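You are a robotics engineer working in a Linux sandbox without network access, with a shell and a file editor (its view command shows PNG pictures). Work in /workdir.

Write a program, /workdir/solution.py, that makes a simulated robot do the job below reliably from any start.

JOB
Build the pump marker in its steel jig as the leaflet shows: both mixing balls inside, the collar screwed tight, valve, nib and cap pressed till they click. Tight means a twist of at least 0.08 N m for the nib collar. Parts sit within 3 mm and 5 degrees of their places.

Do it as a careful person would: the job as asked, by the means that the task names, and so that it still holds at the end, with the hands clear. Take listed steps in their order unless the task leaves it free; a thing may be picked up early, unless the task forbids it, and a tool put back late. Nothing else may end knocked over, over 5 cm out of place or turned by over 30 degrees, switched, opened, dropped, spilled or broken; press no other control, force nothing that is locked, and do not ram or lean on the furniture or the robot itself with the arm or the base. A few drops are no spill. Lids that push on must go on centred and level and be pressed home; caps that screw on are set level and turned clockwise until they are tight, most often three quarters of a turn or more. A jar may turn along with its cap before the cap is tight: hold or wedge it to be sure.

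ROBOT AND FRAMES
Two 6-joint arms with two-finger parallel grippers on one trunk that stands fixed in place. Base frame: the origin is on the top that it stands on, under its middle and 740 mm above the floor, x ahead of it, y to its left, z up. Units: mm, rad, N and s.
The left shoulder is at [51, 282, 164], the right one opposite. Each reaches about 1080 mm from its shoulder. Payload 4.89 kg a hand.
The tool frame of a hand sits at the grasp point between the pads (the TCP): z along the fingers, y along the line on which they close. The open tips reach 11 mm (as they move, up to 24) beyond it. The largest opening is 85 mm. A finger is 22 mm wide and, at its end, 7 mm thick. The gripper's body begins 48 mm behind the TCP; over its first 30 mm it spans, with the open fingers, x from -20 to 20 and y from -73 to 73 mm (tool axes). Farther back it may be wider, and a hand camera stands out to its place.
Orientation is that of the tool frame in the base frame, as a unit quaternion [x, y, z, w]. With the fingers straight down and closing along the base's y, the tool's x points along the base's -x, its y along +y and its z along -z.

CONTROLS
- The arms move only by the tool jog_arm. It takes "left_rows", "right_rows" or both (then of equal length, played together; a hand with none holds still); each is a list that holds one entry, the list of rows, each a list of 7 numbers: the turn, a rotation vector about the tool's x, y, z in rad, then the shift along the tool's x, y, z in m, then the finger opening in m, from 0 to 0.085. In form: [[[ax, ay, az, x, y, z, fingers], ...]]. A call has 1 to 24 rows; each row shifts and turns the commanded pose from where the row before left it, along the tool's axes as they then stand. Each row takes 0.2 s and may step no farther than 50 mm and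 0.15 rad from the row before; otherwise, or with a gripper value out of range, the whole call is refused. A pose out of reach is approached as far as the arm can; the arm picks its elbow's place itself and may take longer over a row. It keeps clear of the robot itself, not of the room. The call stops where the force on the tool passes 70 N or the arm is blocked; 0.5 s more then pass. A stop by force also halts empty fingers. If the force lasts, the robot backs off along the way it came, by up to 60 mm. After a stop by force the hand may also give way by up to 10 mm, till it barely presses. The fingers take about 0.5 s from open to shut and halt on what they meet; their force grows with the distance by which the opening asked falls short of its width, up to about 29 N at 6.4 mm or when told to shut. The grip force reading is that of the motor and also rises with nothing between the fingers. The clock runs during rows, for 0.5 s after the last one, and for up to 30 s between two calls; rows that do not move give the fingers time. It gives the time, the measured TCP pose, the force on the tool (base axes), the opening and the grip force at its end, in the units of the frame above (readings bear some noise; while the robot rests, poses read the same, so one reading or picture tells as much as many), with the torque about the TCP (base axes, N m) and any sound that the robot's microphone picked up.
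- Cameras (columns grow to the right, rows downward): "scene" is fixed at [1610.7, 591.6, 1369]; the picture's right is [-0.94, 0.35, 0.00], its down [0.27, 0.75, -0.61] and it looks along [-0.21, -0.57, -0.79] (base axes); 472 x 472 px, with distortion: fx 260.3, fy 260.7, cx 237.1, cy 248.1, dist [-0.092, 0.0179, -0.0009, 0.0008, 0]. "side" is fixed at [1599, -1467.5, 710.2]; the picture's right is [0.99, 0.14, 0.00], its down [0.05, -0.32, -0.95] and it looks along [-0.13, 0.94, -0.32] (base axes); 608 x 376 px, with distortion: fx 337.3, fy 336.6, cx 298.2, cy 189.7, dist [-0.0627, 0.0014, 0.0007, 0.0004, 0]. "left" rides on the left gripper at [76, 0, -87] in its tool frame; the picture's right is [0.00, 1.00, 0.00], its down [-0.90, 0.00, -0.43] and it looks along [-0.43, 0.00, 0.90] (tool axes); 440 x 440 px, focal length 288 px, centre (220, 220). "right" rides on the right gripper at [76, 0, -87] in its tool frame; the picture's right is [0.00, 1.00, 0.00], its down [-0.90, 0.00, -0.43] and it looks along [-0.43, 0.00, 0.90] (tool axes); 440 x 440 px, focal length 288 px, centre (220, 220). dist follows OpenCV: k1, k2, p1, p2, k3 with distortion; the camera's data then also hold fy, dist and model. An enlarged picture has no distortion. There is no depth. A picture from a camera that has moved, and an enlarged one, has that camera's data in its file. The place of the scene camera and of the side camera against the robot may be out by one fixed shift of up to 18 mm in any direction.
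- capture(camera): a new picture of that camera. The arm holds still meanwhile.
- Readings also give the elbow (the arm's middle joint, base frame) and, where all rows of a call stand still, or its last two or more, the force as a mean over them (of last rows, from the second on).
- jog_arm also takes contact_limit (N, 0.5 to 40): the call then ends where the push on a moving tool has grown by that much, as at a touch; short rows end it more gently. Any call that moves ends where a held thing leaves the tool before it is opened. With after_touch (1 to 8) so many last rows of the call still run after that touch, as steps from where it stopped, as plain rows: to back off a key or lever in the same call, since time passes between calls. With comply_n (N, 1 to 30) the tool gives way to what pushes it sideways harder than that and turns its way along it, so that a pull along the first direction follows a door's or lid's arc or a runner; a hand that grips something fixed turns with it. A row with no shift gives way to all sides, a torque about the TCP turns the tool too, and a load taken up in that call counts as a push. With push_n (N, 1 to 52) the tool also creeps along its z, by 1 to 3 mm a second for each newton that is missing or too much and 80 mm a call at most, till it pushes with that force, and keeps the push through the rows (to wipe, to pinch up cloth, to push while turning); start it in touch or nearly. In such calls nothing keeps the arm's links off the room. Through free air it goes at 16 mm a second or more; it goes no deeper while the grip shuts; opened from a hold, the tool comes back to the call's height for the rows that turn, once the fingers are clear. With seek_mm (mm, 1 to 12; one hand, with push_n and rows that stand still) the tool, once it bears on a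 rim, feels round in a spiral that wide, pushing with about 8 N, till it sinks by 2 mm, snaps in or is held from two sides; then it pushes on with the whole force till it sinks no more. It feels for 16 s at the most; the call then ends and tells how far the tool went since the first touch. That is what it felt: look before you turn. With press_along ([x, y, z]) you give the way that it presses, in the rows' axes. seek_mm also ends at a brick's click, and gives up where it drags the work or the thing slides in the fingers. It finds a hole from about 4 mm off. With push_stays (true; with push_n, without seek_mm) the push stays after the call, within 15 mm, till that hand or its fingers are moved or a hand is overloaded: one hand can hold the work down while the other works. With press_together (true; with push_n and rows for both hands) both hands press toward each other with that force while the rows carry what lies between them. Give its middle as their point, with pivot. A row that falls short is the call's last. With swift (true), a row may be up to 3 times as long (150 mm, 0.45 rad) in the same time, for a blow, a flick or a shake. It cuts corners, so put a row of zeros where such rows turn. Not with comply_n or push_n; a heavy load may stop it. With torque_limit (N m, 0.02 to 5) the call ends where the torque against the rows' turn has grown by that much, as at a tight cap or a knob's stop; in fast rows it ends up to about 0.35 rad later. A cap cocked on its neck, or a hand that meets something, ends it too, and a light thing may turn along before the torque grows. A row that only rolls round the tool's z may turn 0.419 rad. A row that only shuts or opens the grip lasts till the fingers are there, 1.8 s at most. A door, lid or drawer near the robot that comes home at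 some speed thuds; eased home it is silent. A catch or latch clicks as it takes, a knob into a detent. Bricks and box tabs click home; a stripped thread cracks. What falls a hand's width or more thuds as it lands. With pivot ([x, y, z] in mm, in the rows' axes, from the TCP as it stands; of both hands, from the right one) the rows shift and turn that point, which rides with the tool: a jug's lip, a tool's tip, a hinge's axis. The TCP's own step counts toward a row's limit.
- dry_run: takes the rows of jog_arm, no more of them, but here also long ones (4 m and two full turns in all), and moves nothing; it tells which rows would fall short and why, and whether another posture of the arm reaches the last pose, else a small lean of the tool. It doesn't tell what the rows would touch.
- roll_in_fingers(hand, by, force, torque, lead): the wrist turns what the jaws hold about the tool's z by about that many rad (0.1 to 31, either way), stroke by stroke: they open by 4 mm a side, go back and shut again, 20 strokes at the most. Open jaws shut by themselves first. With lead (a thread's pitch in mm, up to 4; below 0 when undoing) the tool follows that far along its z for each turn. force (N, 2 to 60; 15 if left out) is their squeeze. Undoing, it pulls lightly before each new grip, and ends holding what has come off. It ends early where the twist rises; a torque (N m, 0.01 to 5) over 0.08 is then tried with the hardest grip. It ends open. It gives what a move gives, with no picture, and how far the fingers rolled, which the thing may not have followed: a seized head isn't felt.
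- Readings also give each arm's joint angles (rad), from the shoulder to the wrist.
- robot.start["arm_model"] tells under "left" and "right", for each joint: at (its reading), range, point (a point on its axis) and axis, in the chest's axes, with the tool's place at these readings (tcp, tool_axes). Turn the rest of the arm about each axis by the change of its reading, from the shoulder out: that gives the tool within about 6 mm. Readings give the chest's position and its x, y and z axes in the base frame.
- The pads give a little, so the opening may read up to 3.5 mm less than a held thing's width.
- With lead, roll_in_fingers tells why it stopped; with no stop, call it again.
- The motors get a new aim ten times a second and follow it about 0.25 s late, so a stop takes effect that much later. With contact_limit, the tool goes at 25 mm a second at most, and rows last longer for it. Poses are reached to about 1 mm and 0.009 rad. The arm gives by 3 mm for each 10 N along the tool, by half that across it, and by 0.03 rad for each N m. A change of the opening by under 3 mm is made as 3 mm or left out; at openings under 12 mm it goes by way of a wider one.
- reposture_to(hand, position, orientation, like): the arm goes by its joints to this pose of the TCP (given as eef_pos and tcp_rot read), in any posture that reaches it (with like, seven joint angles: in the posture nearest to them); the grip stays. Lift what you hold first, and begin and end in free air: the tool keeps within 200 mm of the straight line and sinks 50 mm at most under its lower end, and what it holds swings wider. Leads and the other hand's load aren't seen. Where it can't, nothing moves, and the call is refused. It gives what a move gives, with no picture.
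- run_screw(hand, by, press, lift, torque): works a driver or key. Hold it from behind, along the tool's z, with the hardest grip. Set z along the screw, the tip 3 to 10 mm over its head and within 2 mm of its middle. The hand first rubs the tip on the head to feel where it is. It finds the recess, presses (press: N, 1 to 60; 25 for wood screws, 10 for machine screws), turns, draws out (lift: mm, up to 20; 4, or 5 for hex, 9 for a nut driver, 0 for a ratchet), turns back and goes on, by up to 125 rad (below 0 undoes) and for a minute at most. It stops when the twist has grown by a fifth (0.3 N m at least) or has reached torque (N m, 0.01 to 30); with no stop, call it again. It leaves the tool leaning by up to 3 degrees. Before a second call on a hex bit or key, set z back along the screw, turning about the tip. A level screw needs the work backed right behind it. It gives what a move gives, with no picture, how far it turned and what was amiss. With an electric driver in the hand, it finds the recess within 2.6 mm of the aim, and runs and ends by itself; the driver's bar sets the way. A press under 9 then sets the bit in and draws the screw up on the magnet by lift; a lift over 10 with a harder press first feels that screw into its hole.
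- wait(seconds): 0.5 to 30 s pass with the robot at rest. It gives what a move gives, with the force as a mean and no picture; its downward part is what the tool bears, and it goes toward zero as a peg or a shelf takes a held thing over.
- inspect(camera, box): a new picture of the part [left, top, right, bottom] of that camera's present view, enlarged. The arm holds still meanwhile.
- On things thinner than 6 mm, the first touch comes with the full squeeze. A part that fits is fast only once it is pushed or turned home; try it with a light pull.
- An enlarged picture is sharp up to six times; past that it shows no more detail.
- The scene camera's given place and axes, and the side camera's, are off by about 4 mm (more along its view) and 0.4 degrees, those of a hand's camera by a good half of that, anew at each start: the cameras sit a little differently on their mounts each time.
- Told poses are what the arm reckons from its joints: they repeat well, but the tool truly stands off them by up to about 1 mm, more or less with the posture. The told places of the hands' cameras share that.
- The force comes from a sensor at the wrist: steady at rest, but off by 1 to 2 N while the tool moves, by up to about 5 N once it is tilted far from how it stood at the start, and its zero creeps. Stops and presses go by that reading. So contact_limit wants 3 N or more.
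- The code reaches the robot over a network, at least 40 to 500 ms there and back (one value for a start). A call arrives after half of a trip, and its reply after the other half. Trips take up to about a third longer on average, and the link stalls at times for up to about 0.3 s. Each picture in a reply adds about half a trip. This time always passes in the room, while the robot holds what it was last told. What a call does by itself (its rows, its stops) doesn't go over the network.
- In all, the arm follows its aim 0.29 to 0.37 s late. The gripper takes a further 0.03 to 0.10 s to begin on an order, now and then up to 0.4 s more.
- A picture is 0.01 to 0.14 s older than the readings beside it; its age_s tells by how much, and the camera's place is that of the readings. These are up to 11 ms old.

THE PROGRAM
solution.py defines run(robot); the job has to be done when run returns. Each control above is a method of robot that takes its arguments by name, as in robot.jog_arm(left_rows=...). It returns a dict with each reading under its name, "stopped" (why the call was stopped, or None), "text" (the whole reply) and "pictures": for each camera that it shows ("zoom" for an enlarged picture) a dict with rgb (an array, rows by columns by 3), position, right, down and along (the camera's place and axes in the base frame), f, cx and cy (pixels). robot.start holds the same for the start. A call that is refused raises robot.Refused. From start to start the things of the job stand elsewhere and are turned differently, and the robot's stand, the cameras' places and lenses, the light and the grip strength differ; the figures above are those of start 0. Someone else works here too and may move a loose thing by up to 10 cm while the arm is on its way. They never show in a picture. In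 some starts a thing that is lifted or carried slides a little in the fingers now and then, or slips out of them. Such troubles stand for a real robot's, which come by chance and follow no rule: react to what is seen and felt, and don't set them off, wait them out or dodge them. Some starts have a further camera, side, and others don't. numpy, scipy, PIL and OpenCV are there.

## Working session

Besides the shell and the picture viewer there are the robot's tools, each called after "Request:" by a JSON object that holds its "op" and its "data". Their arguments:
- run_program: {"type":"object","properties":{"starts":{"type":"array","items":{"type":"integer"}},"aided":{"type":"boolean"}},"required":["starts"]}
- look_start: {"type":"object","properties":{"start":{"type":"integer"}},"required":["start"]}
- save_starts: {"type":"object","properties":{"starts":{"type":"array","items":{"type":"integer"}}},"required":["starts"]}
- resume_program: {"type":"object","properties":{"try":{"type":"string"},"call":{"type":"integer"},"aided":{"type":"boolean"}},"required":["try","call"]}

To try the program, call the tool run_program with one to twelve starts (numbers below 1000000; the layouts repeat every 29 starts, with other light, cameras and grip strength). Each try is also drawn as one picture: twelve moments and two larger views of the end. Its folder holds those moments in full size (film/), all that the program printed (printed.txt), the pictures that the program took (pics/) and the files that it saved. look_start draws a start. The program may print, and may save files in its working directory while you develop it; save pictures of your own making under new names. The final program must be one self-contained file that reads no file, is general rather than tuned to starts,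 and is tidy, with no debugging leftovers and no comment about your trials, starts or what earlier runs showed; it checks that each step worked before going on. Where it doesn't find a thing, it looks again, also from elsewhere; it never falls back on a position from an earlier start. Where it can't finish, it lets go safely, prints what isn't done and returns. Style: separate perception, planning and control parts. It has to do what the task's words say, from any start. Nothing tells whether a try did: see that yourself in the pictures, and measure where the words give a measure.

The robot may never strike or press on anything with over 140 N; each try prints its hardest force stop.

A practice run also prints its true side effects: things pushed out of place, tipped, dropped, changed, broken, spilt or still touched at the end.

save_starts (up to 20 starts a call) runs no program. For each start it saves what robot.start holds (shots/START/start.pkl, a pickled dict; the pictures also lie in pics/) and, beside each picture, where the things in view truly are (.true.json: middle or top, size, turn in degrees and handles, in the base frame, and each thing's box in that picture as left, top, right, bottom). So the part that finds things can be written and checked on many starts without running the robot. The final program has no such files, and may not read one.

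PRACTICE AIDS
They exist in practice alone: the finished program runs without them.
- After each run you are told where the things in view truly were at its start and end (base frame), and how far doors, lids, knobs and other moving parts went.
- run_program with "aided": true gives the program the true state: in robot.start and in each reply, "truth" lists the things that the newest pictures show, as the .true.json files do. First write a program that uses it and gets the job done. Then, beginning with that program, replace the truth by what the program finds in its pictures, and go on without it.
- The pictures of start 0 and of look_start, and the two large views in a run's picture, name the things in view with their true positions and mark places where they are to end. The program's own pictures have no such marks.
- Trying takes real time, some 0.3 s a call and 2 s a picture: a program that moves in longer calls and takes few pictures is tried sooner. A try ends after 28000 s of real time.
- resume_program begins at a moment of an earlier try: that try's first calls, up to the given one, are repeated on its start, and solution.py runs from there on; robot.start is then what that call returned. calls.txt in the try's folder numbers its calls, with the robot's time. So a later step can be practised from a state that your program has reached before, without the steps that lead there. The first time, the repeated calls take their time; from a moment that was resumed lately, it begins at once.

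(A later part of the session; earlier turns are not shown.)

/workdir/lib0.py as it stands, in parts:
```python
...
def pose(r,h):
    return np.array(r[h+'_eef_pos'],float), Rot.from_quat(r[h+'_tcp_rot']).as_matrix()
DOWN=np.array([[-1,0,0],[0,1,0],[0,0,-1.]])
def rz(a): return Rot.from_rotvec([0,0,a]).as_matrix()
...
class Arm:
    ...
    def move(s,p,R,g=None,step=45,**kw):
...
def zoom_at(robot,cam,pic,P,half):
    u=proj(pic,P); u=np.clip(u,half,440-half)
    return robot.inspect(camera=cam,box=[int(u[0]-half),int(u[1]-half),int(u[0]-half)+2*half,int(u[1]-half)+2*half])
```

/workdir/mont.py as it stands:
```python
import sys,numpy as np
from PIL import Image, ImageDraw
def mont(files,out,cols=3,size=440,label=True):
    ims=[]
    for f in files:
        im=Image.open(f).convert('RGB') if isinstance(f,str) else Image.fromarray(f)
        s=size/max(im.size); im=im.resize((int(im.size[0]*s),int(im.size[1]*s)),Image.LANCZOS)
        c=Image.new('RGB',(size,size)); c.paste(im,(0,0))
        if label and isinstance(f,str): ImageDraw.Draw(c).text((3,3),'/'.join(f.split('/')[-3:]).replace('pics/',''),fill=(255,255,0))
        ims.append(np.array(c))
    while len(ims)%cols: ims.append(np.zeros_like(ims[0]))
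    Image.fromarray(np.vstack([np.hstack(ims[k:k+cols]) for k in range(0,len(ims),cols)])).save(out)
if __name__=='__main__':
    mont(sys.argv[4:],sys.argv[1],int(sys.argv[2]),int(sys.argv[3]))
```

View /workdir/v/a.png

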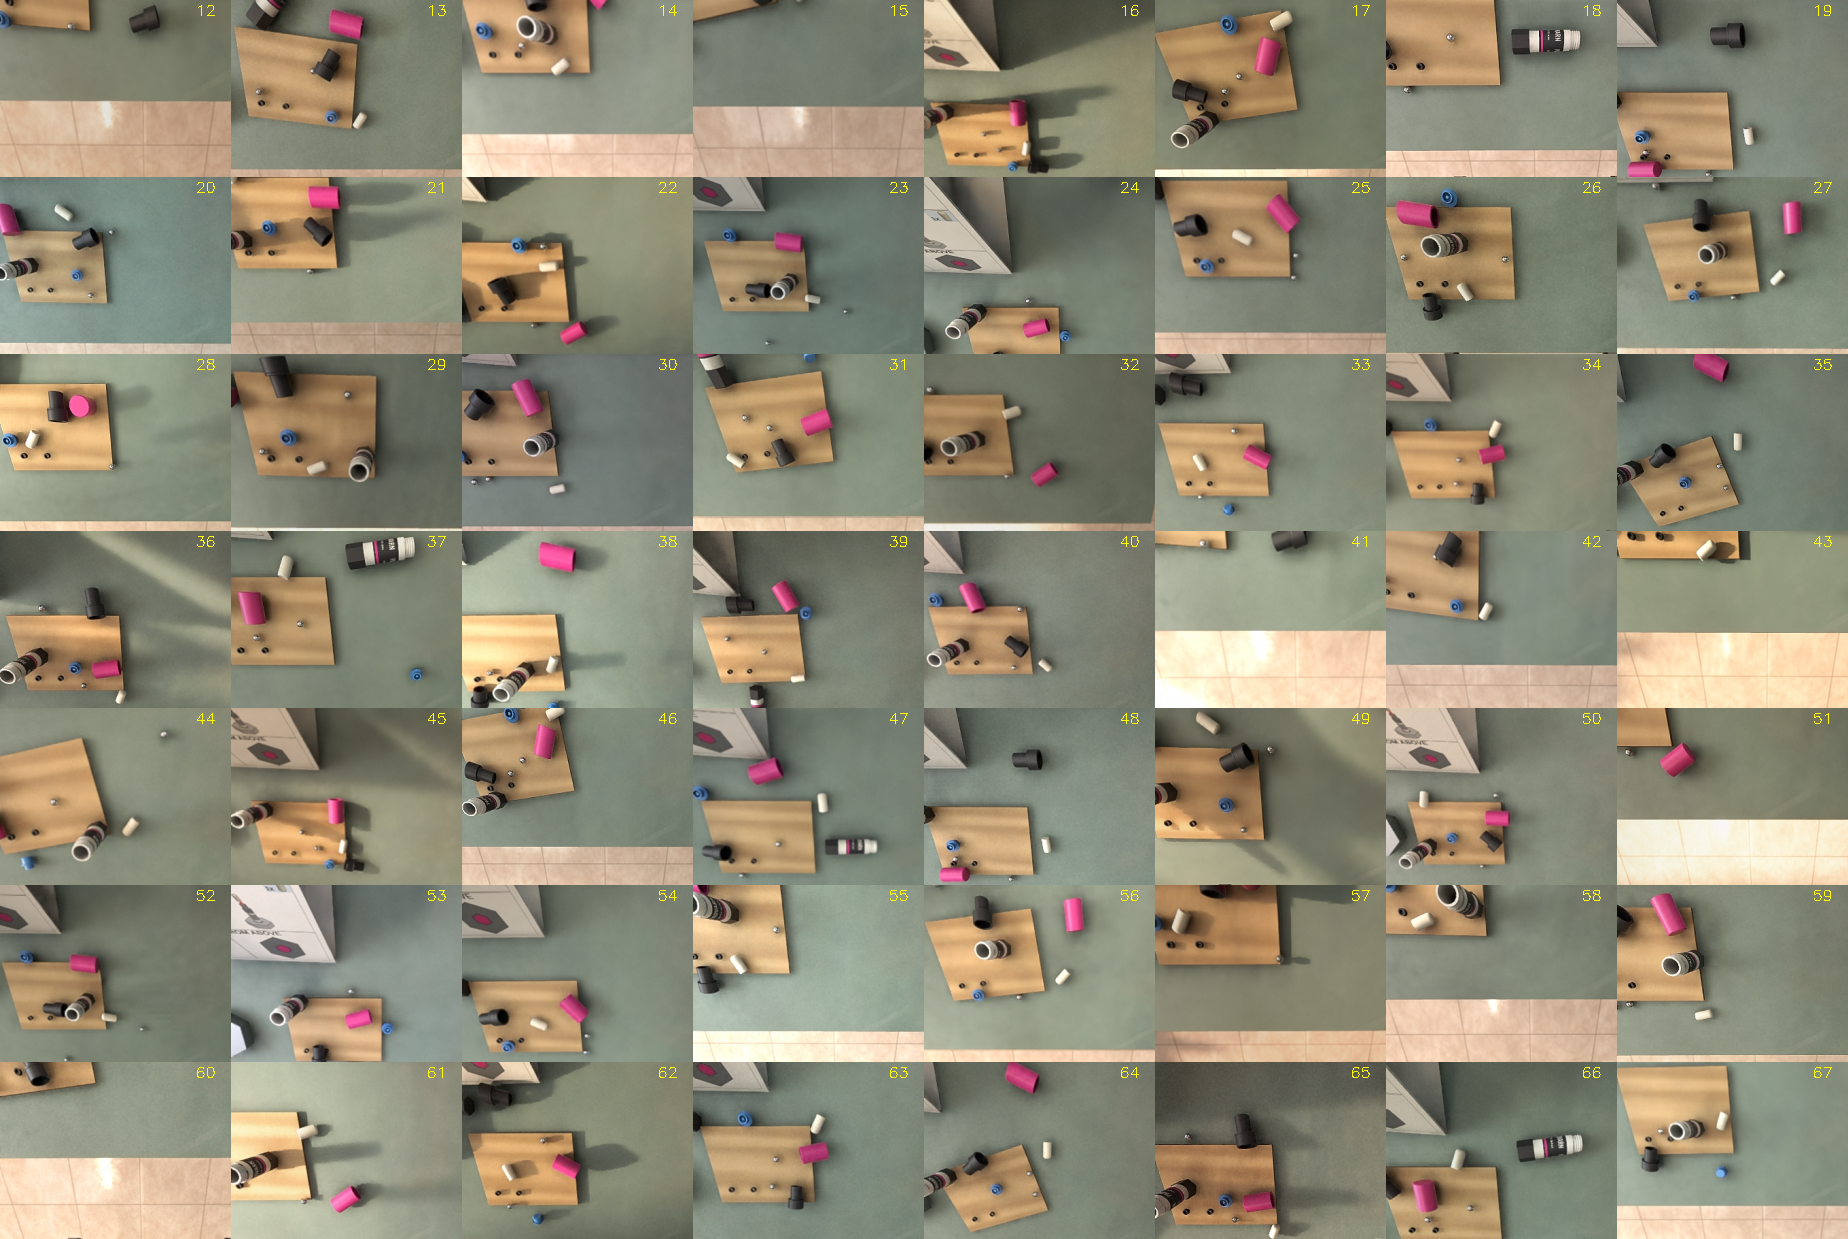

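```bash
cd /workdir
cat > solution.py <<'E'
exec(open('/workdir/lib0.py').read())
def run(robot):
    A=Arm(robot,'left')
    R=Arm(robot,'right')
    R.move([450,-420,330],DOWN)
    A.move([500,150,330],DOWN)
    r=robot.capture(camera='left')
    T=[t for t in r['truth'] if 'size' in t and not any(k in t['name'] for k in ('leaflet','ball','board'))]
    log=[]
    for t in T:
        c=np.array(t['centre'])
        jig='jig' in t['name']
        for yaw,al in ((0,0),(-1.57,0.45),(0,0.6),(1.57,0.45))+(((1.57,0),(-1.57,0)) if jig else ()):
            Rt=rz(yaw)@DOWN
            h=150+87-c[2]
            cam=c+np.array([0,0,h])+Rt[:,0]*h*math.tan(al)
            if yaw==0 and al>0 and c[0]<420:
                Rt=rz(0.8)@DOWN; cam=c+np.array([0,0,h])+Rt[:,0]*h*math.tan(0.3)
            rd=A.move(cam-76*Rt[:,0]-[0,0,87],Rt)
            rd=robot.wait(seconds=0.5)
            pic=dict(position=cam,right=Rt[:,1],down=Rt@[-.903,0,-.429],along=Rt@[-.429,0,.903],f=287.8,cx=220,cy=220)
            half=40 if max(t['size'])<40 else 50 if max(t['size'])<50 else 85
            z=zoom_at(robot,'left',pic,c,half)
            log.append((t,z['pictures']['zoom'],pose(rd,'left')))
    pickle.dump(log,open('log.pkl','wb'))
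E
```

```text
(no output)
```

Request:
{"op": "run_program", "data": {"starts": [0,25,10], "aided": true}}

```text
start 0: the program ran to its end; ended at 122 s after 81 calls; force stops 0; side effects: none; picture: runs/010_start0/film.png
truly, at the start (base frame, mm): steel marker jig middle [483.0, -121.0, 15.0], turned -45.0 degrees; marker barrel middle [493.0, 222.0, 58.0], turned 8.0 degrees; mixing ball middle [407.0, 201.0, 14.0], turned -125.0 degrees; mixing ball middle [487.0, 60.0, 14.0], turned -26.0 degrees; pump valve middle [465.0, 108.0, 19.0], turned 4.0 degrees; nib collar middle [388.0, 111.0, 23.0], turned -36.0 degrees; felt nib middle [513.0, 145.0, 16.0], turned 20.0 degrees; pump marker cap middle [400.0, 14.0, 16.0], turned -35.0 degrees; marker parts board middle [456.0, 140.0, 8.0], turned 89.0 degrees
truly, at the end (base frame, mm): steel marker jig middle [483.0, -121.0, 15.0], turned -45.0 degrees; marker barrel middle [493.0, 222.0, 58.0], turned 8.0 degrees; mixing ball middle [407.0, 201.0, 14.0], turned -125.0 degrees; mixing ball middle [487.0, 60.0, 14.0], turned -26.0 degrees; pump valve middle [465.0, 108.0, 19.0], turned 4.0 degrees; nib collar middle [388.0, 111.0, 23.0], turned -36.0 degrees; felt nib middle [513.0, 145.0, 16.0], turned 20.0 degrees; pump marker cap middle [400.0, 14.0, 16.0], turned -35.0 degrees; pump marker leaflet middle [200.0, -62.0, 133.0], turned 97.0 degrees; marker parts board middle [456.0, 140.0, 8.0], turned 89.0 degrees
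9.6
move err [-0.26  0.4  -0.7 ] [0.0014 0.0071 0.0006] None [0.616, 0.38, 0.0, 1.632, 2.018, 1.566, 2.185] [] 22.4
move err [ 0.04 -1.1  -0.6 ] [-0.0014  0.0071  0.0065] None [0.792, 0.661, 0.0, 1.187, 1.845, 1.578, -0.784] [] 29.2
move err [-1.8  1.1 -0.9] [ 0.006  0.002 -0.008] None [0.119, 0.199, 0.0, 1.876, 2.073, 1.564, 0.127] [] 34.0
move err [-0.19 -0.37  0.2 ] [0.0014 0.0042 0.0036] None [0.124, 0.033, 0.0, 2.063, 2.094, 1.576, -1.452] [] 38.6
move err [ 0.46 -0.3   0.2 ] [ 0.    -0.006  0.   ] None [0.161, -0.063, 0.0, 2.159, 2.101, 1.573, 0.161] [] 43.1
move err [0.01 0.47 0.4 ] [-0.0028 -0.0028 -0.0036] None [0.166, 0.054, 0.0, 2.039, 2.089, 1.573, 1.74] [] 47.7
move err [0.2 0.4 0.3] [ 0.    -0.004  0.006] None [0.34, 0.262, 0.0, 1.794, 2.059, 1.573, 0.335] [] 52.3
move err [-1.28 -0.61  0.6 ] [ 0.     -0.0057 -0.002 ] None [0.333, 0.08, 0.0, 2.012, 2.093, 1.566, -1.236] [] 56.9
move err [ 0.14 -0.3  -0.4 ] [-0.006  0.    -0.006] None [0.459, -0.005, 0.0, 2.103, 2.094, 1.574, 0.464] [] 61.5
move err [ 0.12  0.21 -0.6 ] [-0.0042 -0.0014  0.0049] None [0.443, 0.168, 0.0, 1.911, 2.075, 1.569, 2.009] [] 66.0
move err [-0.5  0.   0.3] [ 0.006  0.    -0.002] None [0.384, 0.115, 0.0, 1.974, 2.091, 1.566, 0.387] [] 70.6
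move err [ 0.52  0.23 -0.7 ] [-0.0042 -0.0014  0.0022] None [0.394, -0.066, 0.0, 2.164, 2.1, 1.571, -1.178] [] 75.2
move err [ 0.27 -0.13 -0.8 ] [-0.0047 -0.0042 -0.003 ] None [0.436, -0.016, 0.0, 2.114, 2.094, 1.578, 1.239] [] 80.8
move err [-0.08  0.17  1.  ] [-0.0042  0.0014 -0.0036] None [0.506, 0.026, 0.0, 2.066, 2.089, 1.566, 2.082] [] 84.2
move err [ 0.3 -0.7 -0.7] [0.006 0.004 0.002] None [0.251, 0.314, 0.0, 1.723, 2.037, 1.566, 0.25] [] 88.8
move err [ 0.22  0.04 -0.1 ] [-0.0014  0.0042  0.0022] None [0.232, 0.133, 0.0, 1.953, 2.087, 1.574, -1.34] [] 93.4
move err [-0.11  0.2  -0.5 ] [ 0.    -0.008  0.   ] None [0.339, 0.017, 0.0, 2.082, 2.108, 1.573, 0.34] [] 98.0
move err [ 0.02 -0.54 -0.4 ] [-0.0071 -0.0014 -0.0036] None [0.347, 0.208, 0.0, 1.862, 2.061, 1.569, 1.92] [] 102.6
move err [-0.3  0.5 -0.8] [-0.006 -0.002  0.   ] None [0.543, 0.281, 0.0, 1.77, 2.049, 1.576, 0.543] [] 107.2
move err [ 0.02 -0.66  0.3 ] [-0.0042 -0.0014  0.0065] None [0.567, 0.112, 0.0, 1.977, 2.094, 1.571, -1.009] [] 111.8
move err [0.58 0.22 0.9 ] [ 0.0011  0.0026 -0.0037] None [0.6, 0.162, 0.0, 1.916, 2.08, 1.567, 1.405] [] 117.3
move err [ 0.42  0.06 -0.6 ] [-0.     -0.0028 -0.0008] None [0.665, 0.222, 0.0, 1.847, 2.066, 1.574, 2.238] [] 120.7

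start 25: the program ran to its end; ended at 147 s after 81 calls; force stops 0; side effects: none; picture: runs/010_start25/film.png
truly, at the start (base frame, mm): steel marker jig middle [484.0, -115.0, 15.0], turned -151.0 degrees; marker barrel middle [473.0, -16.0, 14.0], turned -3.0 degrees; mixing ball middle [577.0, 247.0, 6.0], turned 84.0 degrees; mixing ball middle [617.0, 242.0, 6.0], turned -109.0 degrees; pump valve middle [594.0, 86.0, 19.0], turned -161.0 degrees; nib collar middle [531.0, 73.0, 23.0], turned -153.0 degrees; felt nib middle [547.0, 157.0, 16.0], turned -27.0 degrees; pump marker cap middle [513.0, 228.0, 23.0], turned -45.0 degrees; marker parts board middle [540.0, 135.0, 8.0], turned 90.0 degrees; pump marker leaflet middle [297.0, -24.0, 133.0], turned 90.0 degrees
truly, at the end (base frame, mm): steel marker jig middle [484.0, -115.0, 15.0], turned -151.0 degrees; marker barrel middle [473.0, -16.0, 14.0], turned -3.0 degrees; mixing ball middle [577.0, 247.0, 6.0], turned 84.0 degrees; mixing ball middle [617.0, 242.0, 6.0], turned -109.0 degrees; pump valve middle [594.0, 86.0, 19.0], turned -161.0 degrees; nib collar middle [531.0, 73.0, 23.0], turned -153.0 degrees; felt nib middle [547.0, 157.0, 16.0], turned -27.0 degrees; pump marker cap middle [513.0, 228.0, 23.0], turned -45.0 degrees; marker parts board middle [540.0, 135.0, 8.0], turned 90.0 degrees; pump marker leaflet middle [297.0, -24.0, 133.0], turned 90.0 degrees
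 [] 23.5
move err [-0.06  0.6  -0.5 ] [0.0042 0.0071 0.002 ] None [0.606, 0.372, 0.0, 1.646, 2.025, 1.567, 2.176] [] 27.4
move err [ 0.44 -0.2   0.2 ] [0.0014 0.0042 0.0065] None [0.784, 0.649, 0.0, 1.204, 1.85, 1.574, -0.794] [] 35.0
move err [-0.8  0.1 -0.5] [ 0.    -0.002 -0.004] None [0.522, 0.44, 0.0, 1.543, 1.984, 1.571, 0.525] [] 40.7
move err [-0.07  0.38  0.2 ] [ 0.0028  0.     -0.002 ] None [0.539, 0.272, 0.0, 1.778, 2.049, 1.569, -1.03] [] 46.1
move err [ 0.06 -0.2   0.4 ] [-0.002 -0.002  0.006] None [0.668, 0.213, 0.0, 1.855, 2.07, 1.573, 0.665] [] 51.5
move err [0.13 0.22 0.3 ] [-0.0071  0.0014  0.0006] None [0.628, 0.375, 0.0, 1.635, 2.005, 1.566, 2.197] [] 56.9
move err [-0.6  0.4  0. ] [ 0.006  0.002 -0.004] None [0.304, 0.529, 0.0, 1.403, 1.934, 1.564, 0.307] [] 62.4
move err [0.22 0.09 0.  ] [-0.0085 -0.      0.0008] None [0.3, 0.351, 0.0, 1.674, 2.032, 1.573, -1.272] [] 67.8
move err [-0.06  0.1  -0.4 ] [ 0.     0.006 -0.002] None [0.389, 0.257, 0.0, 1.801, 2.053, 1.569, 0.391] [] 73.2
move err [-0.18 -0.09  0.  ] [ 0.0028 -0.      0.0006] None [0.389, 0.421, 0.0, 1.573, 1.995, 1.573, 1.958] [] 78.7
move err [-0.2  0.   0.6] [ 0.    -0.002  0.004] None [0.358, 0.424, 0.0, 1.564, 1.99, 1.573, 0.354] [] 84.2
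move err [-0.08 -0.37  0.4 ] [ 0.0028  0.     -0.002 ] None [0.358, 0.255, 0.0, 1.799, 2.051, 1.569, -1.21] [] 89.9
move err [0.31 0.2  0.4 ] [-0.004  0.     0.   ] None [0.459, 0.168, 0.0, 1.911, 2.077, 1.573, 0.459] [] 95.4
move err [-0.58  0.17  1.  ] [-0.0014  0.0042 -0.0008] None [0.445, 0.323, 0.0, 1.709, 2.032, 1.567, 2.016] [] 100.8
move err [ 0.2 -0.1  0.8] [-0.002  0.    -0.002] None [0.22, 0.368, 0.0, 1.646, 2.012, 1.571, 0.222] [] 106.2
move err [ 0.22 -0.06 -1.1 ] [-0.0028 -0.0028  0.0022] None [0.192, 0.188, 0.0, 1.892, 2.084, 1.567, -1.379] [] 111.5
move err [-0.11 -0.2   0.2 ] [-0.008  0.002  0.   ] None [0.295, 0.073, 0.0, 2.019, 2.089, 1.576, 0.295] [] 117.0
move err [0.22 0.26 0.  ] [0.     0.0028 0.002 ] None [0.302, 0.251, 0.0, 1.806, 2.061, 1.567, 1.871] [] 122.6
move err [-0.5  0.2 -0.3] [ 0.004 -0.002 -0.006] None [0.106, 0.237, 0.0, 1.826, 2.066, 1.567, 0.112] [] 128.1
move err [ 0.12  0.23 -0.4 ] [-0.0057 -0.      0.0036] None [0.066, 0.054, 0.0, 2.044, 2.105, 1.571, -1.506] [] 133.6
move err [ 0.21 -0.1   0.  ] [-0.006  0.002  0.   ] None [0.15, -0.075, 0.0, 2.168, 2.091, 1.576, 0.148] [] 139.2
move err [-0.38 -0.23  0.  ] [-0.0071  0.0042 -0.0036] None [0.18, 0.106, 0.0, 1.983, 2.082, 1.567, 1.754] [] 144.6

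start 10: the program ran to its end; ended at 117 s after 81 calls; force stops 0; side effects: none; picture: runs/010_start10/film.png
truly, at the start (base frame, mm): steel marker jig middle [507.0, -55.0, 15.0], turned 117.0 degrees; marker barrel middle [618.0, 152.0, 14.0], turned 84.0 degrees; mixing ball middle [454.0, 120.0, 14.0], turned -28.0 degrees; mixing ball middle [482.0, 193.0, 14.0], turned 11.0 degrees; pump valve middle [402.0, 289.0, 11.0], turned -88.0 degrees; nib collar middle [387.0, 162.0, 15.0], turned -179.0 degrees; felt nib middle [545.0, 260.0, 16.0], turned 8.0 degrees; pump marker cap middle [372.0, 253.0, 16.0], turned 117.0 degrees; marker parts board middle [483.0, 173.0, 8.0], turned 92.0 degrees; pump marker leaflet middle [258.0, -42.0, 133.0], turned 85.0 degrees
truly, at the end (base frame, mm): steel marker jig middle [507.0, -55.0, 15.0], turned 117.0 degrees; marker barrel middle [618.0, 152.0, 14.0], turned 84.0 degrees; mixing ball middle [454.0, 120.0, 14.0], turned -28.0 degrees; mixing ball middle [482.0, 193.0, 14.0], turned 11.0 degrees; pump valve middle [402.0, 289.0, 11.0], turned -88.0 degrees; nib collar middle [387.0, 162.0, 15.0], turned -179.0 degrees; felt nib middle [545.0, 260.0, 16.0], turned 8.0 degrees; pump marker cap middle [372.0, 253.0, 16.0], turned 117.0 degrees; marker parts board middle [483.0, 173.0, 8.0], turned 92.0 degrees; pump marker leaflet middle [258.0, -42.0, 133.0], turned 85.0 degrees; address label middle [307.0, 495.0, -155.0], turned 90.0 degrees
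ove err [-0.36  0.2  -0.5 ] [ 0.0099  0.0071 -0.0008] None [0.503, 0.314, 0.0, 1.728, 2.053, 1.569, 2.072] [] 22.0
move err [ 0.24 -0.9  -0.5 ] [0.0014 0.0071 0.0008] None [0.702, 0.571, 0.0, 1.339, 1.902, 1.576, -0.869] [] 28.6
move err [ 0.   1.3 -1. ] [ 0.002  0.008 -0.002] None [0.201, 0.518, 0.0, 1.422, 1.934, 1.567, 0.202] [] 32.9
move err [-0.57 -0.72 -0.2 ] [-0.0057 -0.      0.0022] None [0.178, 0.332, 0.0, 1.7, 2.039, 1.571, -1.393] [] 37.3
move err [-0.44 -0.2  -1.  ] [ 0.     0.004 -0.004] None [0.262, 0.216, 0.0, 1.854, 2.066, 1.571, 0.265] [] 41.7
move err [ 0.33 -0.58  1.1 ] [ 0.0057 -0.     -0.0008] None [0.281, 0.393, 0.0, 1.611, 2.009, 1.573, 1.852] [] 46.0
move err [0.2 1.  0.4] [0.004 0.    0.   ] None [-0.012, -0.054, 0.0, 2.149, 2.094, 1.567, -0.012] [] 50.6
move err [ 0.43 -0.17  0.3 ] [0.0042 0.0014 0.0036] None [-0.105, -0.279, 0.0, 2.327, 2.044, 1.573, -1.677] [] 55.0
move err [-0.04 -0.47  0.2 ] [-0.004  -0.006  -0.0056] None [-0.017, -0.243, 0.0, 2.304, 2.063, 1.576, 0.789] [] 60.4
move err [-0.37  0.57  0.6 ] [0.0042 0.0014 0.0049] None [0.084, -0.216, 0.0, 2.285, 2.07, 1.569, 1.649] [] 63.6
move err [ 0.4 -0.6 -0.3] [0.004 0.006 0.   ] None [0.284, 0.051, 0.0, 2.046, 2.091, 1.566, 0.283] [] 67.9
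move err [-0.38  0.36 -0.6 ] [-0.0028 -0.0028 -0.002 ] None [0.26, -0.162, 0.0, 2.246, 2.087, 1.567, -1.309] [] 72.3
move err [ 0.09 -0.56 -1.  ] [-0.0055 -0.0023  0.0033] None [0.326, -0.101, 0.0, 2.194, 2.089, 1.576, 1.124] [] 77.7
move err [0.02 0.34 0.8 ] [-0.0014 -0.0014  0.002 ] None [0.412, -0.058, 0.0, 2.149, 2.089, 1.571, 1.981] [] 80.8
move err [ 0.3  0.9 -0.3] [0.006 0.    0.002] None [0.042, 0.284, 0.0, 1.765, 2.051, 1.564, 0.04] [] 85.2
move err [-0.48 -0.56 -0.6 ] [-0.0071  0.0014 -0.002 ] None [-0.007, 0.099, 0.0, 1.995, 2.101, 1.573, -1.574] [] 89.6
move err [ 0.09 -0.4   0.8 ] [-0.004 -0.002 -0.006] None [0.066, -0.047, 0.0, 2.142, 2.094, 1.574, 0.07] [] 94.0
move err [ 0.22  0.46 -0.6 ] [-0.0071  0.0014 -0.0008] None [0.113, 0.15, 0.0, 1.932, 2.075, 1.571, 1.686] [] 98.3
move err [-0.2 -0.3 -1.1] [-0.004 -0.004  0.006] None [0.086, -0.093, 0.0, 2.189, 2.1, 1.574, 0.082] [] 102.7
move err [0.52 0.44 0.7 ] [-0.0014 -0.0042 -0.0049] None [0.002, -0.335, 0.0, 2.363, 2.03, 1.566, -1.564] [] 107.1
move err [-0.72 -0.08  0.3 ] [-0.0018 -0.0008  0.0033] None [0.087, -0.283, 0.0, 2.33, 2.046, 1.573, 0.885] [] 112.5
move err [ 0.32 -0.14  0.3 ] [0.0028 0.0057 0.002 ] None [0.19, -0.244, 0.0, 2.304, 2.065, 1.566, 1.758] [] 115.6
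```

```bash
mkdir -p /workdir/src && cd /workdir && cat > src/00_base.py <<'E'
"""Builds the pump marker in its steel jig.

The left hand does the work; its camera finds every part by fitting a model of the part's edges to
enlarged pictures. Lengths are in mm, angles in rad; a pose is a 4 x 4 matrix in the base frame.

The file has five parts: geometry, models of the things, perception, planning, control and the job.
"""
import math
from dataclasses import dataclass, field

import cv2
import numpy as np
from scipy import ndimage
from scipy.spatial.transform import Rotation


# ======================================================================================================
# Geometry
# ======================================================================================================

UP = np.array([0.0, 0.0, 1.0])


def unit(v):
    v = np.asarray(v, float)
    return v / np.maximum(np.linalg.norm(v, axis=-1, keepdims=True), 1e-12)


def turn(vector):
    return cv2.Rodrigues(np.asarray(vector, float))[0]


def turn_vector(rotation):
    return Rotation.from_matrix(rotation[:3, :3]).as_rotvec()


def frame(rotation=np.eye(3), position=(0.0, 0.0, 0.0)):
    pose = np.eye(4)
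    pose[:3, :3], pose[:3, 3] = rotation, position
    return pose


def shift(x=0.0, y=0.0, z=0.0):
    return frame(position=(x, y, z))


def spin(angle):
    return frame(turn(UP * angle))


def inverse(pose):
    return frame(pose[:3, :3].T, -pose[:3, :3].T @ pose[:3, 3])


def carry(pose, points):
    return np.asarray(points, float) @ pose[:3, :3].T + pose[:3, 3]


def heading(angle):
    return np.array([math.cos(angle), math.sin(angle), 0.0])


def bearing(vector):
    return math.atan2(vector[1], vector[0])


def angle_between(a, b):
    return math.acos(float(np.clip(unit(a) @ unit(b), -1, 1)))


def wrap(angle, period=2 * math.pi):
    return (angle + period / 2) % period - period / 2


def tipped(tilt, towards):
    """The rotation that tips the z axis by `tilt` towards the given compass angle."""
    return turn(UP * towards) @ turn([0, tilt, 0])


def aligning(a, b):
    """The smallest rotation that takes direction a to direction b."""
    axis = np.cross(a, b)
    return turn(unit(axis) * angle_between(a, b)) if np.linalg.norm(axis) > 1e-9 else np.eye(3)


def nudged(pose, twist):
    """The pose moved in its own axes by twist = (x, y, z, turn about x, y, z)."""
    return pose @ frame(turn(twist[3:6]), twist[:3])


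def box_distance(points, low, high):
    """Signed distance of points from a box that is aligned with the axes."""
    beyond = np.maximum(np.asarray(low) - points, points - np.asarray(high))
    return np.linalg.norm(np.maximum(beyond, 0), axis=-1) + np.minimum(beyond.max(axis=-1), 0)
E
cat > src/10_shapes.py <<'E'


# ======================================================================================================
# Models of the things
# ======================================================================================================

class Lathe:
    """A round or six-sided solid about z. Its profile (r, z) runs outwards, up, and back inwards."""

    CELL = 0.1
    RIM = 3.0

    def __init__(self, profile, six_sided=False, plain=()):
        self.profile = np.array(profile, float)
        self.six_sided = six_sided
        self.rims = [point for i, point in enumerate(self.profile) if point[0] > 0 and i not in plain]
        self.low = self.profile[:, 1].min() - self.RIM
        size = (self.profile.max(axis=0) + self.RIM - [0, self.low]) / self.CELL
        solid = np.zeros((int(size[1]) + 1, int(size[0]) + 1), np.uint8)
        cv2.fillPoly(solid, [np.round((self.profile - [0, self.low]) / self.CELL).astype(np.int32)], 1)
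        self.depth = (ndimage.distance_transform_edt(solid) * self.CELL).astype(np.float32)

    def radius_of(self, points):
        x, y = np.abs(points[..., 0]), np.abs(points[..., 1])
        return np.maximum(x, 0.5 * x + 0.8660254 * y) if self.six_sided else np.hypot(x, y)

    def contains(self, points):
        rows = np.clip((points[..., 2] - self.low) / self.CELL + 0.5, 0, self.depth.shape[0] - 1).astype(int)
        columns = np.minimum(self.radius_of(points) / self.CELL + 0.5, self.depth.shape[1] - 1).astype(int)
        return self.depth[rows, columns] > 2.5 * self.CELL

    def corners(self, r, z, count=24):
        if self.six_sided:
            count, r = 6, r / 0.8660254
        angles = (np.arange(count) + 0.5) * 2 * math.pi / count
        return np.c_[r * np.cos(angles), r * np.sin(angles), np.full(count, z)]

    def ring(self, r, z, gap):
        """Points and tangents round the solid at one point of its profile."""
        if self.six_sided:
            ends = self.corners(r, z)
            return join(line_samples(a, b, gap) for a, b in zip(ends, np.roll(ends, -1, axis=0)))
        points = self.corners(r, z, max(8, int(2 * math.pi * r / gap)))
        return points, np.c_[-points[:, 1], points[:, 0], np.zeros(len(points))] / r

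    def flanks(self, eye, gap):
        """Points and tangents of the lengthwise edges: a hexagon's corners, or where a round wall turns away."""
        lines = []
        for (r0, z0), (r1, z1) in zip(self.profile[:-1], self.profile[1:]):
            if abs(z1 - z0) < 0.7 * gap or min(r0, r1) <= 0:
                continue
            if self.six_sided:
                lines += [line_samples(a, b, gap) for a, b in zip(self.corners(r0, z0), self.corners(r1, z1))]
            elif z1 > z0:
                cosine = (r0 + (r1 - r0) * (eye[2] - z0) / (z1 - z0)) / max(math.hypot(eye[0], eye[1]), 1e-6)
                for side in (-1, 1) if abs(cosine) < 1 else ():
                    out = heading(bearing(eye) + side * math.acos(cosine))
                    lines.append(line_samples(out * r0 + UP * z0, out * r1 + UP * z1, gap))
        return lines


def line_samples(a, b, gap):
    count = max(1, int(np.linalg.norm(b - a) / gap))
    return a + np.outer((np.arange(count) + 0.5) / count, b - a), np.tile(unit(b - a), (count, 1))


def join(pieces):
    return tuple(np.concatenate(column) for column in zip(*pieces))


class Shape:
    """A thing made of lathes. Its frame is at its middle, with z up as it sits in the finished marker."""

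    def __init__(self, name, lathes):
        self.name = name
        self.length = max(lathe.profile[:, 1].max() for lathe in lathes)
        self.radius = max(lathe.profile[:, 0].max() / (0.8660254 if lathe.six_sided else 1) for lathe in lathes)
        self.reach = math.hypot(self.length / 2, self.radius)
        self.lathes = lathes
        self.six_sided = any(lathe.six_sided for lathe in lathes)
        self.foot = UP * self.length / 2
        self._rims = {}
        steps = np.cumsum(np.minimum(0.4 * 1.15 ** np.arange(120), 2.0))
        self._steps = steps[steps < 2 * self.reach].astype(np.float32)

    def contains(self, points):
        return np.any([lathe.contains(points + self.foot) for lathe in self.lathes], axis=0)

    def hides(self, points, eye):
        """Which of the points the thing itself hides from the eye (both in the thing's frame)."""
        rays = points[:, None] + unit(eye - points)[:, None] * self._steps[None, :, None]
        return self.contains(rays).any(axis=1)

    def edges(self, eye, gap):
        """Points and tangents of the edges that the eye sees, about `gap` apart."""
        gap = 1.25 ** round(math.log(gap, 1.25))
        if gap not in self._rims:
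            self._rims[gap] = join(lathe.ring(r, z, gap) for lathe in self.lathes for r, z in lathe.rims)
        points, tangents = join([self._rims[gap]] + [line for lathe in self.lathes
                                                     for line in lathe.flanks(eye + self.foot, gap)])
        points = points - self.foot
        seen = ~self.hides(points, eye)
        return points[seen], tangents[seen]
E
cat > src/20_fit.py <<'E'


# ======================================================================================================
# Perception
# ======================================================================================================

class View:
    """One picture with the pose of its camera (x right, y down, z along the view)."""

    def __init__(self, picture, correction=np.eye(4)):
        self.rgb = np.ascontiguousarray(picture["rgb"][..., :3])
        axes = np.column_stack([picture["right"], picture["down"], picture["along"]])
        self.told = frame(Rotation.from_matrix(axes).as_matrix(), picture["position"])
        self.pose = self.told @ correction
        self.f = float(picture["f"])
        self.centre = np.array([picture["cx"], picture["cy"]], float) - 0.5
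        self.size = np.array(self.rgb.shape[1::-1])
        self._tensors = {}

    @property
    def eye(self):
        return self.pose[:3, 3]

    def pixels(self, local):
        return self.centre + self.f * local[..., :2] / np.maximum(local[..., 2:], 1e-3)

    def project(self, points):
        return self.pixels(carry(inverse(self.pose), points))

    def inside(self, pixels, margin=0):
        return np.all((pixels >= margin) & (pixels <= self.size - 1 - margin), axis=-1)

    def on_level(self, pixels, z):
        """Where the rays of these pixels meet the level plane at height z."""
        pixels = np.asarray(pixels, float)
        rays = np.concatenate([(pixels - self.centre) / self.f, np.ones_like(pixels[..., :1])], axis=-1)
        rays = rays @ self.pose[:3, :3].T
        return self.eye + rays * (z - self.eye[2]) / np.minimum(rays[..., 2:], -1e-3)

    def tensor(self, blur):
        """Colour gradient tensor (xx, xy, yy) per pixel, in units of the picture's own grain."""
        if blur not in self._tensors:
            smooth = cv2.GaussianBlur(np.log(self.rgb.astype(np.float32) + 25), (0, 0), blur)
            gx, gy = cv2.Sobel(smooth, cv2.CV_32F, 1, 0) / 8, cv2.Sobel(smooth, cv2.CV_32F, 0, 1) / 8
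            tensor = np.dstack([(gx * gx).sum(axis=2), (gx * gy).sum(axis=2), (gy * gy).sum(axis=2)])
            grain = float(np.median(tensor[..., 0] + tensor[..., 2]))
            self._tensors[blur] = tensor / (6 * grain + (0.02 / blur) ** 2)
        return self._tensors[blur]

    def edges_across(self, pixels, normals, reach, blur):
        """Edges along each normal: their offsets in pixels and their strengths (0 to 1, 0 where there is none)."""
        step = max(1.0, 0.8 * blur)
        offsets = np.arange(-math.ceil(reach / step) - 1, math.ceil(reach / step) + 2) * step
        grid = (pixels[:, None] + normals[:, None] * offsets[None, :, None]).astype(np.float32)
        tensor = cv2.remap(self.tensor(blur), grid[..., 0], grid[..., 1], cv2.INTER_LINEAR)
        nx, ny = normals[:, :1], normals[:, 1:]
        across = np.maximum(tensor[..., 0] * nx * nx + 2 * tensor[..., 1] * nx * ny + tensor[..., 2] * ny * ny, 0)
        along = np.maximum(tensor[..., 0] + tensor[..., 2] - across, 0)
        slope = np.sqrt(across)
        before, here, after = slope[:, :-2], slope[:, 1:-1], slope[:, 2:]
        peak = (here > before) & (here >= after)
        fraction = np.where(peak, 0.5 * (after - before) / np.maximum(2 * here - before - after, 1e-9), 0)
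        square = across[:, 1:-1]
        return offsets[1:-1] + fraction * step, peak * square / (square + 1 + 8 * along[:, 1:-1])


@dataclass
class Sight:
    """A shape as one view shows it. `hidden` tells which points (camera frame) other things cover."""
    view: View
    shape: Shape
    hidden: object = None

    def outline(self, local_pose, gap):
        """The shape's edge points in sight, with their pixels and normals in the picture."""
        eye = inverse(local_pose)[:3, 3]
        points, tangents = self.shape.edges(eye, gap)
        local = carry(local_pose, points)
        pixels = self.view.pixels(local)
        run = self.view.pixels(carry(local_pose, points + 0.01 * tangents)) - pixels
        keep = self.view.inside(pixels, 3) & (np.linalg.norm(run, axis=1) > 0.003 * self.view.f / local[:, 2])
        if self.hidden is not None:
            keep &= ~self.hidden(local)
        return points[keep], pixels[keep], unit(run[keep][:, ::-1] * [1, -1])


def fit_edges(sights, place, spread, widths, start=None, samples=60):
    """Fits numbers x so that the shapes' edges lie on the pictures' edges.

    place(x) gives each sight's shape in its camera's frame, `spread` is how far each number is expected to
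    lie from zero, and `widths` are the search widths in mm, coarse to fine. Returns x and, for each sight, the
    share of its edge points that found an edge.
    """
    spread = np.asarray(spread, float)
    x = np.zeros(len(spread)) if start is None else np.array(start, float)
    deltas = np.diag(np.minimum(spread, 1.0) * 1e-3)
    shares = [0.0] * len(sights)
    for width in widths:
        poses, moved = place(x), [place(x + delta) for delta in deltas]
        blocks = []
        for i, sight in enumerate(sights):
            scale = sight.view.f / max(poses[i][2, 3], 30.0)
            points, pixels, normals = sight.outline(poses[i], 2 * math.pi * sight.shape.reach / samples)
            if len(points) < 4:
                shares[i] = 0.0
                continue
            sigma = max(width * scale, 0.8)
            blur = 1.0 if sigma < 6 else 2.0
            offsets, strengths = sight.view.edges_across(pixels, normals, 3 * sigma, blur)
            slopes = np.column_stack([((sight.view.pixels(carry(other[i], points)) - pixels) * normals).sum(axis=1)
                                      for other in moved]) / np.diag(deltas)
            blocks.append((i, offsets / sigma, strengths, slopes / sigma))
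        step = np.zeros(len(x))
        for _ in range(5):
            matrix, pull = np.diag(1 / spread ** 2), -(x + step) / spread ** 2
            for i, offsets, strengths, slopes in blocks:
                misses = offsets - (slopes @ step)[:, None]
                votes = strengths * np.exp(-0.5 * misses ** 2)
                total = votes.sum(axis=1)
                weight = 1 / (total + 0.15)
                matrix = matrix + slopes.T @ (slopes * (total * weight)[:, None])
                pull = pull + slopes.T @ ((votes * misses).sum(axis=1) * weight)
                shares[i] = float(votes.max(axis=1).mean())
            step += np.linalg.solve(matrix, pull)
        x = x + step
    return x, shares
E
cat > dev_shape.py <<'E'
import pickle,sys
for f in ('00_base','10_shapes','20_fit'): exec(open(f'/workdir/src/{f}.py').read())
from mont import mont
P=dict(
 jig=[dict(profile=[(0,0),(45,0),(45,29),(44,30),(17.5,30),(15,27.5),(15,5),(0,5)],six_sided=True)],
 barrel=[dict(profile=[(0,0),(13.5,0),(14.5,1),(14.5,25),(0,25)],six_sided=True),
         dict(profile=[(0,24),(14,24),(14,25),(14,38),(14,40),(14,43.5),(14,72),(14,84),(12.5,84),(12.5,99),(10,99),(9.3,98),(9.3,24.5),(0,24.5)],plain=(1,))],
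 valve=[dict(profile=[(0,0),(8,0),(9,1),(9,12),(12,12),(12,14),(7.5,14),(7.5,22),(6.3,22),(6.3,14),(2,14),(2,20),(0,20)])],
 collar=[dict(profile=[(13.2,0),(16,0),(16,18),(15.5,18.2),(15.5,21),(12,21),(12,45),(9,45),(8.3,44),(8.3,19),(13.2,19),(13.2,0)],plain=(11,))],
 nib=[dict(profile=[(0,0),(7,0),(8,1),(8,28.5),(5.5,32),(0,32)],plain=(3,))],
 cap=[dict(profile=[(13.7,0),(15.5,0),(15.5,48),(0,48),(0,46),(12.3,46),(12.3,1.5),(13.7,0)],plain=(7,))])
def mk(k): return Shape(k,[Lathe(**d) for d in P[k]])
def draw(view,shape,pose,hidden=None):
    im=view.rgb.copy()
    _,px,_=Sight(view,shape,hidden).outline(inverse(view.pose)@pose,0.8)
    for u in px: cv2.circle(im,(int(u[0]*16),int(u[1]*16)),10,(255,255,0),-1,cv2.LINE_AA,4)
    return im
def key(n): return [k for k in P if k in n.split()[-1]][0]
def calibrate(log):
    J=[(t,View(p)) for t,p,_ in log if 'jig' in t['name']]
    t=J[0][0]; S=mk('jig'); T0=frame(turn(UP*math.radians(t['yaw'])),t['centre'])
    sights=[Sight(v,S) for _,v in J]
    def place(x):
        C=nudged(np.eye(4),x[:6]); T=T0@shift(x[6],x[7],0)@spin(x[8])
        return [inverse(v.told@C)@T for _,v in J]
    x,sh=fit_edges(sights,place,[3,3,3,.01,.01,.01,2,2,.05],[3,2,1.5,1,.7,.5,.3,.2,.2],samples=150)
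    return nudged(np.eye(4),x[:6]),T0@shift(x[6],x[7],0)@spin(x[8]),x,sh
if __name__=='__main__':
    import time
    ims=[]
    for s in (0,25,10):
        log=pickle.load(open(f'runs/010_start{s}/log.pkl','rb'))
        t0=time.time();C,T,x,sh=calibrate(log); print(s,np.round(x,4),np.round(sh,2),time.time()-t0)
        ims+=[draw(View(p,C),mk('jig'),T) for t,p,_ in log if 'jig' in t['name']][:3]
        print([np.round(np.r_[(inverse(frame(R,q))@View(p).told)[:3,3],turn_vector(inverse(frame(R,q))@View(p).told)],3) for t,p,(q,R) in log][:1], np.mean([(inverse(frame(R,q))@View(p).told)[:3] for t,p,(q,R) in log],axis=0).round(4))
    mont(ims[:6],'v/a.png',3,440)
E
python3 dev_shape.py
```

```text
0 [ 5.0110e-01  2.5660e-01 -2.8727e+00 -4.4000e-03 -1.3000e-03  5.0000e-04
 -9.7370e-01 -3.2450e-01  7.3000e-03] [0.48 0.5  0.48 0.35 0.55 0.54] 0.37056612968444824
[array([ 76.   ,  -0.148, -87.   ,  -0.35 ,  -0.348,   1.543])] [[-5.00000e-04 -9.02600e-01 -4.30500e-01  7.59427e+01]
 [ 1.00000e+00 -7.00000e-04  3.00000e-04  1.17900e-01]
 [-6.00000e-04 -4.30500e-01  9.02600e-01 -8.69092e+01]]
25 [-1.0258e+00  1.1570e-01  3.7207e+00 -1.2000e-03 -6.0000e-04 -5.0000e-04
  4.2770e-01  8.6500e-01  3.0000e-04] [0.48 0.43 0.45 0.5  0.38 0.37] 0.33116960525512695
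[array([ 76.474,  -0.1  , -86.847,  -0.35 ,  -0.35 ,   1.544])] [[-1.40000e-03 -9.02400e-01 -4.30900e-01  7.60189e+01]
 [ 1.00000e+00 -1.40000e-03 -3.00000e-04 -2.05000e-02]
 [-3.00000e-04 -4.30900e-01  9.02400e-01 -8.69079e+01]]
10 [-2.2077e+00 -1.5540e+00  1.4335e+00  1.5000e-03  4.3000e-03  2.0000e-03
  5.1750e-01 -3.8500e-01 -3.1000e-03] [0.26 0.53 0.57 0.45 0.5  0.56] 0.34767746925354004
[array([ 75.7  ,   0.4  , -87.   ,  -0.348,  -0.35 ,   1.542])] [[ 7.00000e-04 -9.02500e-01 -4.30600e-01  7.56808e+01]
 [ 1.00000e+00  9.00000e-04 -2.00000e-04  3.46300e-01]
 [ 5.00000e-04 -4.30600e-01  9.02500e-01 -8.69142e+01]]
```

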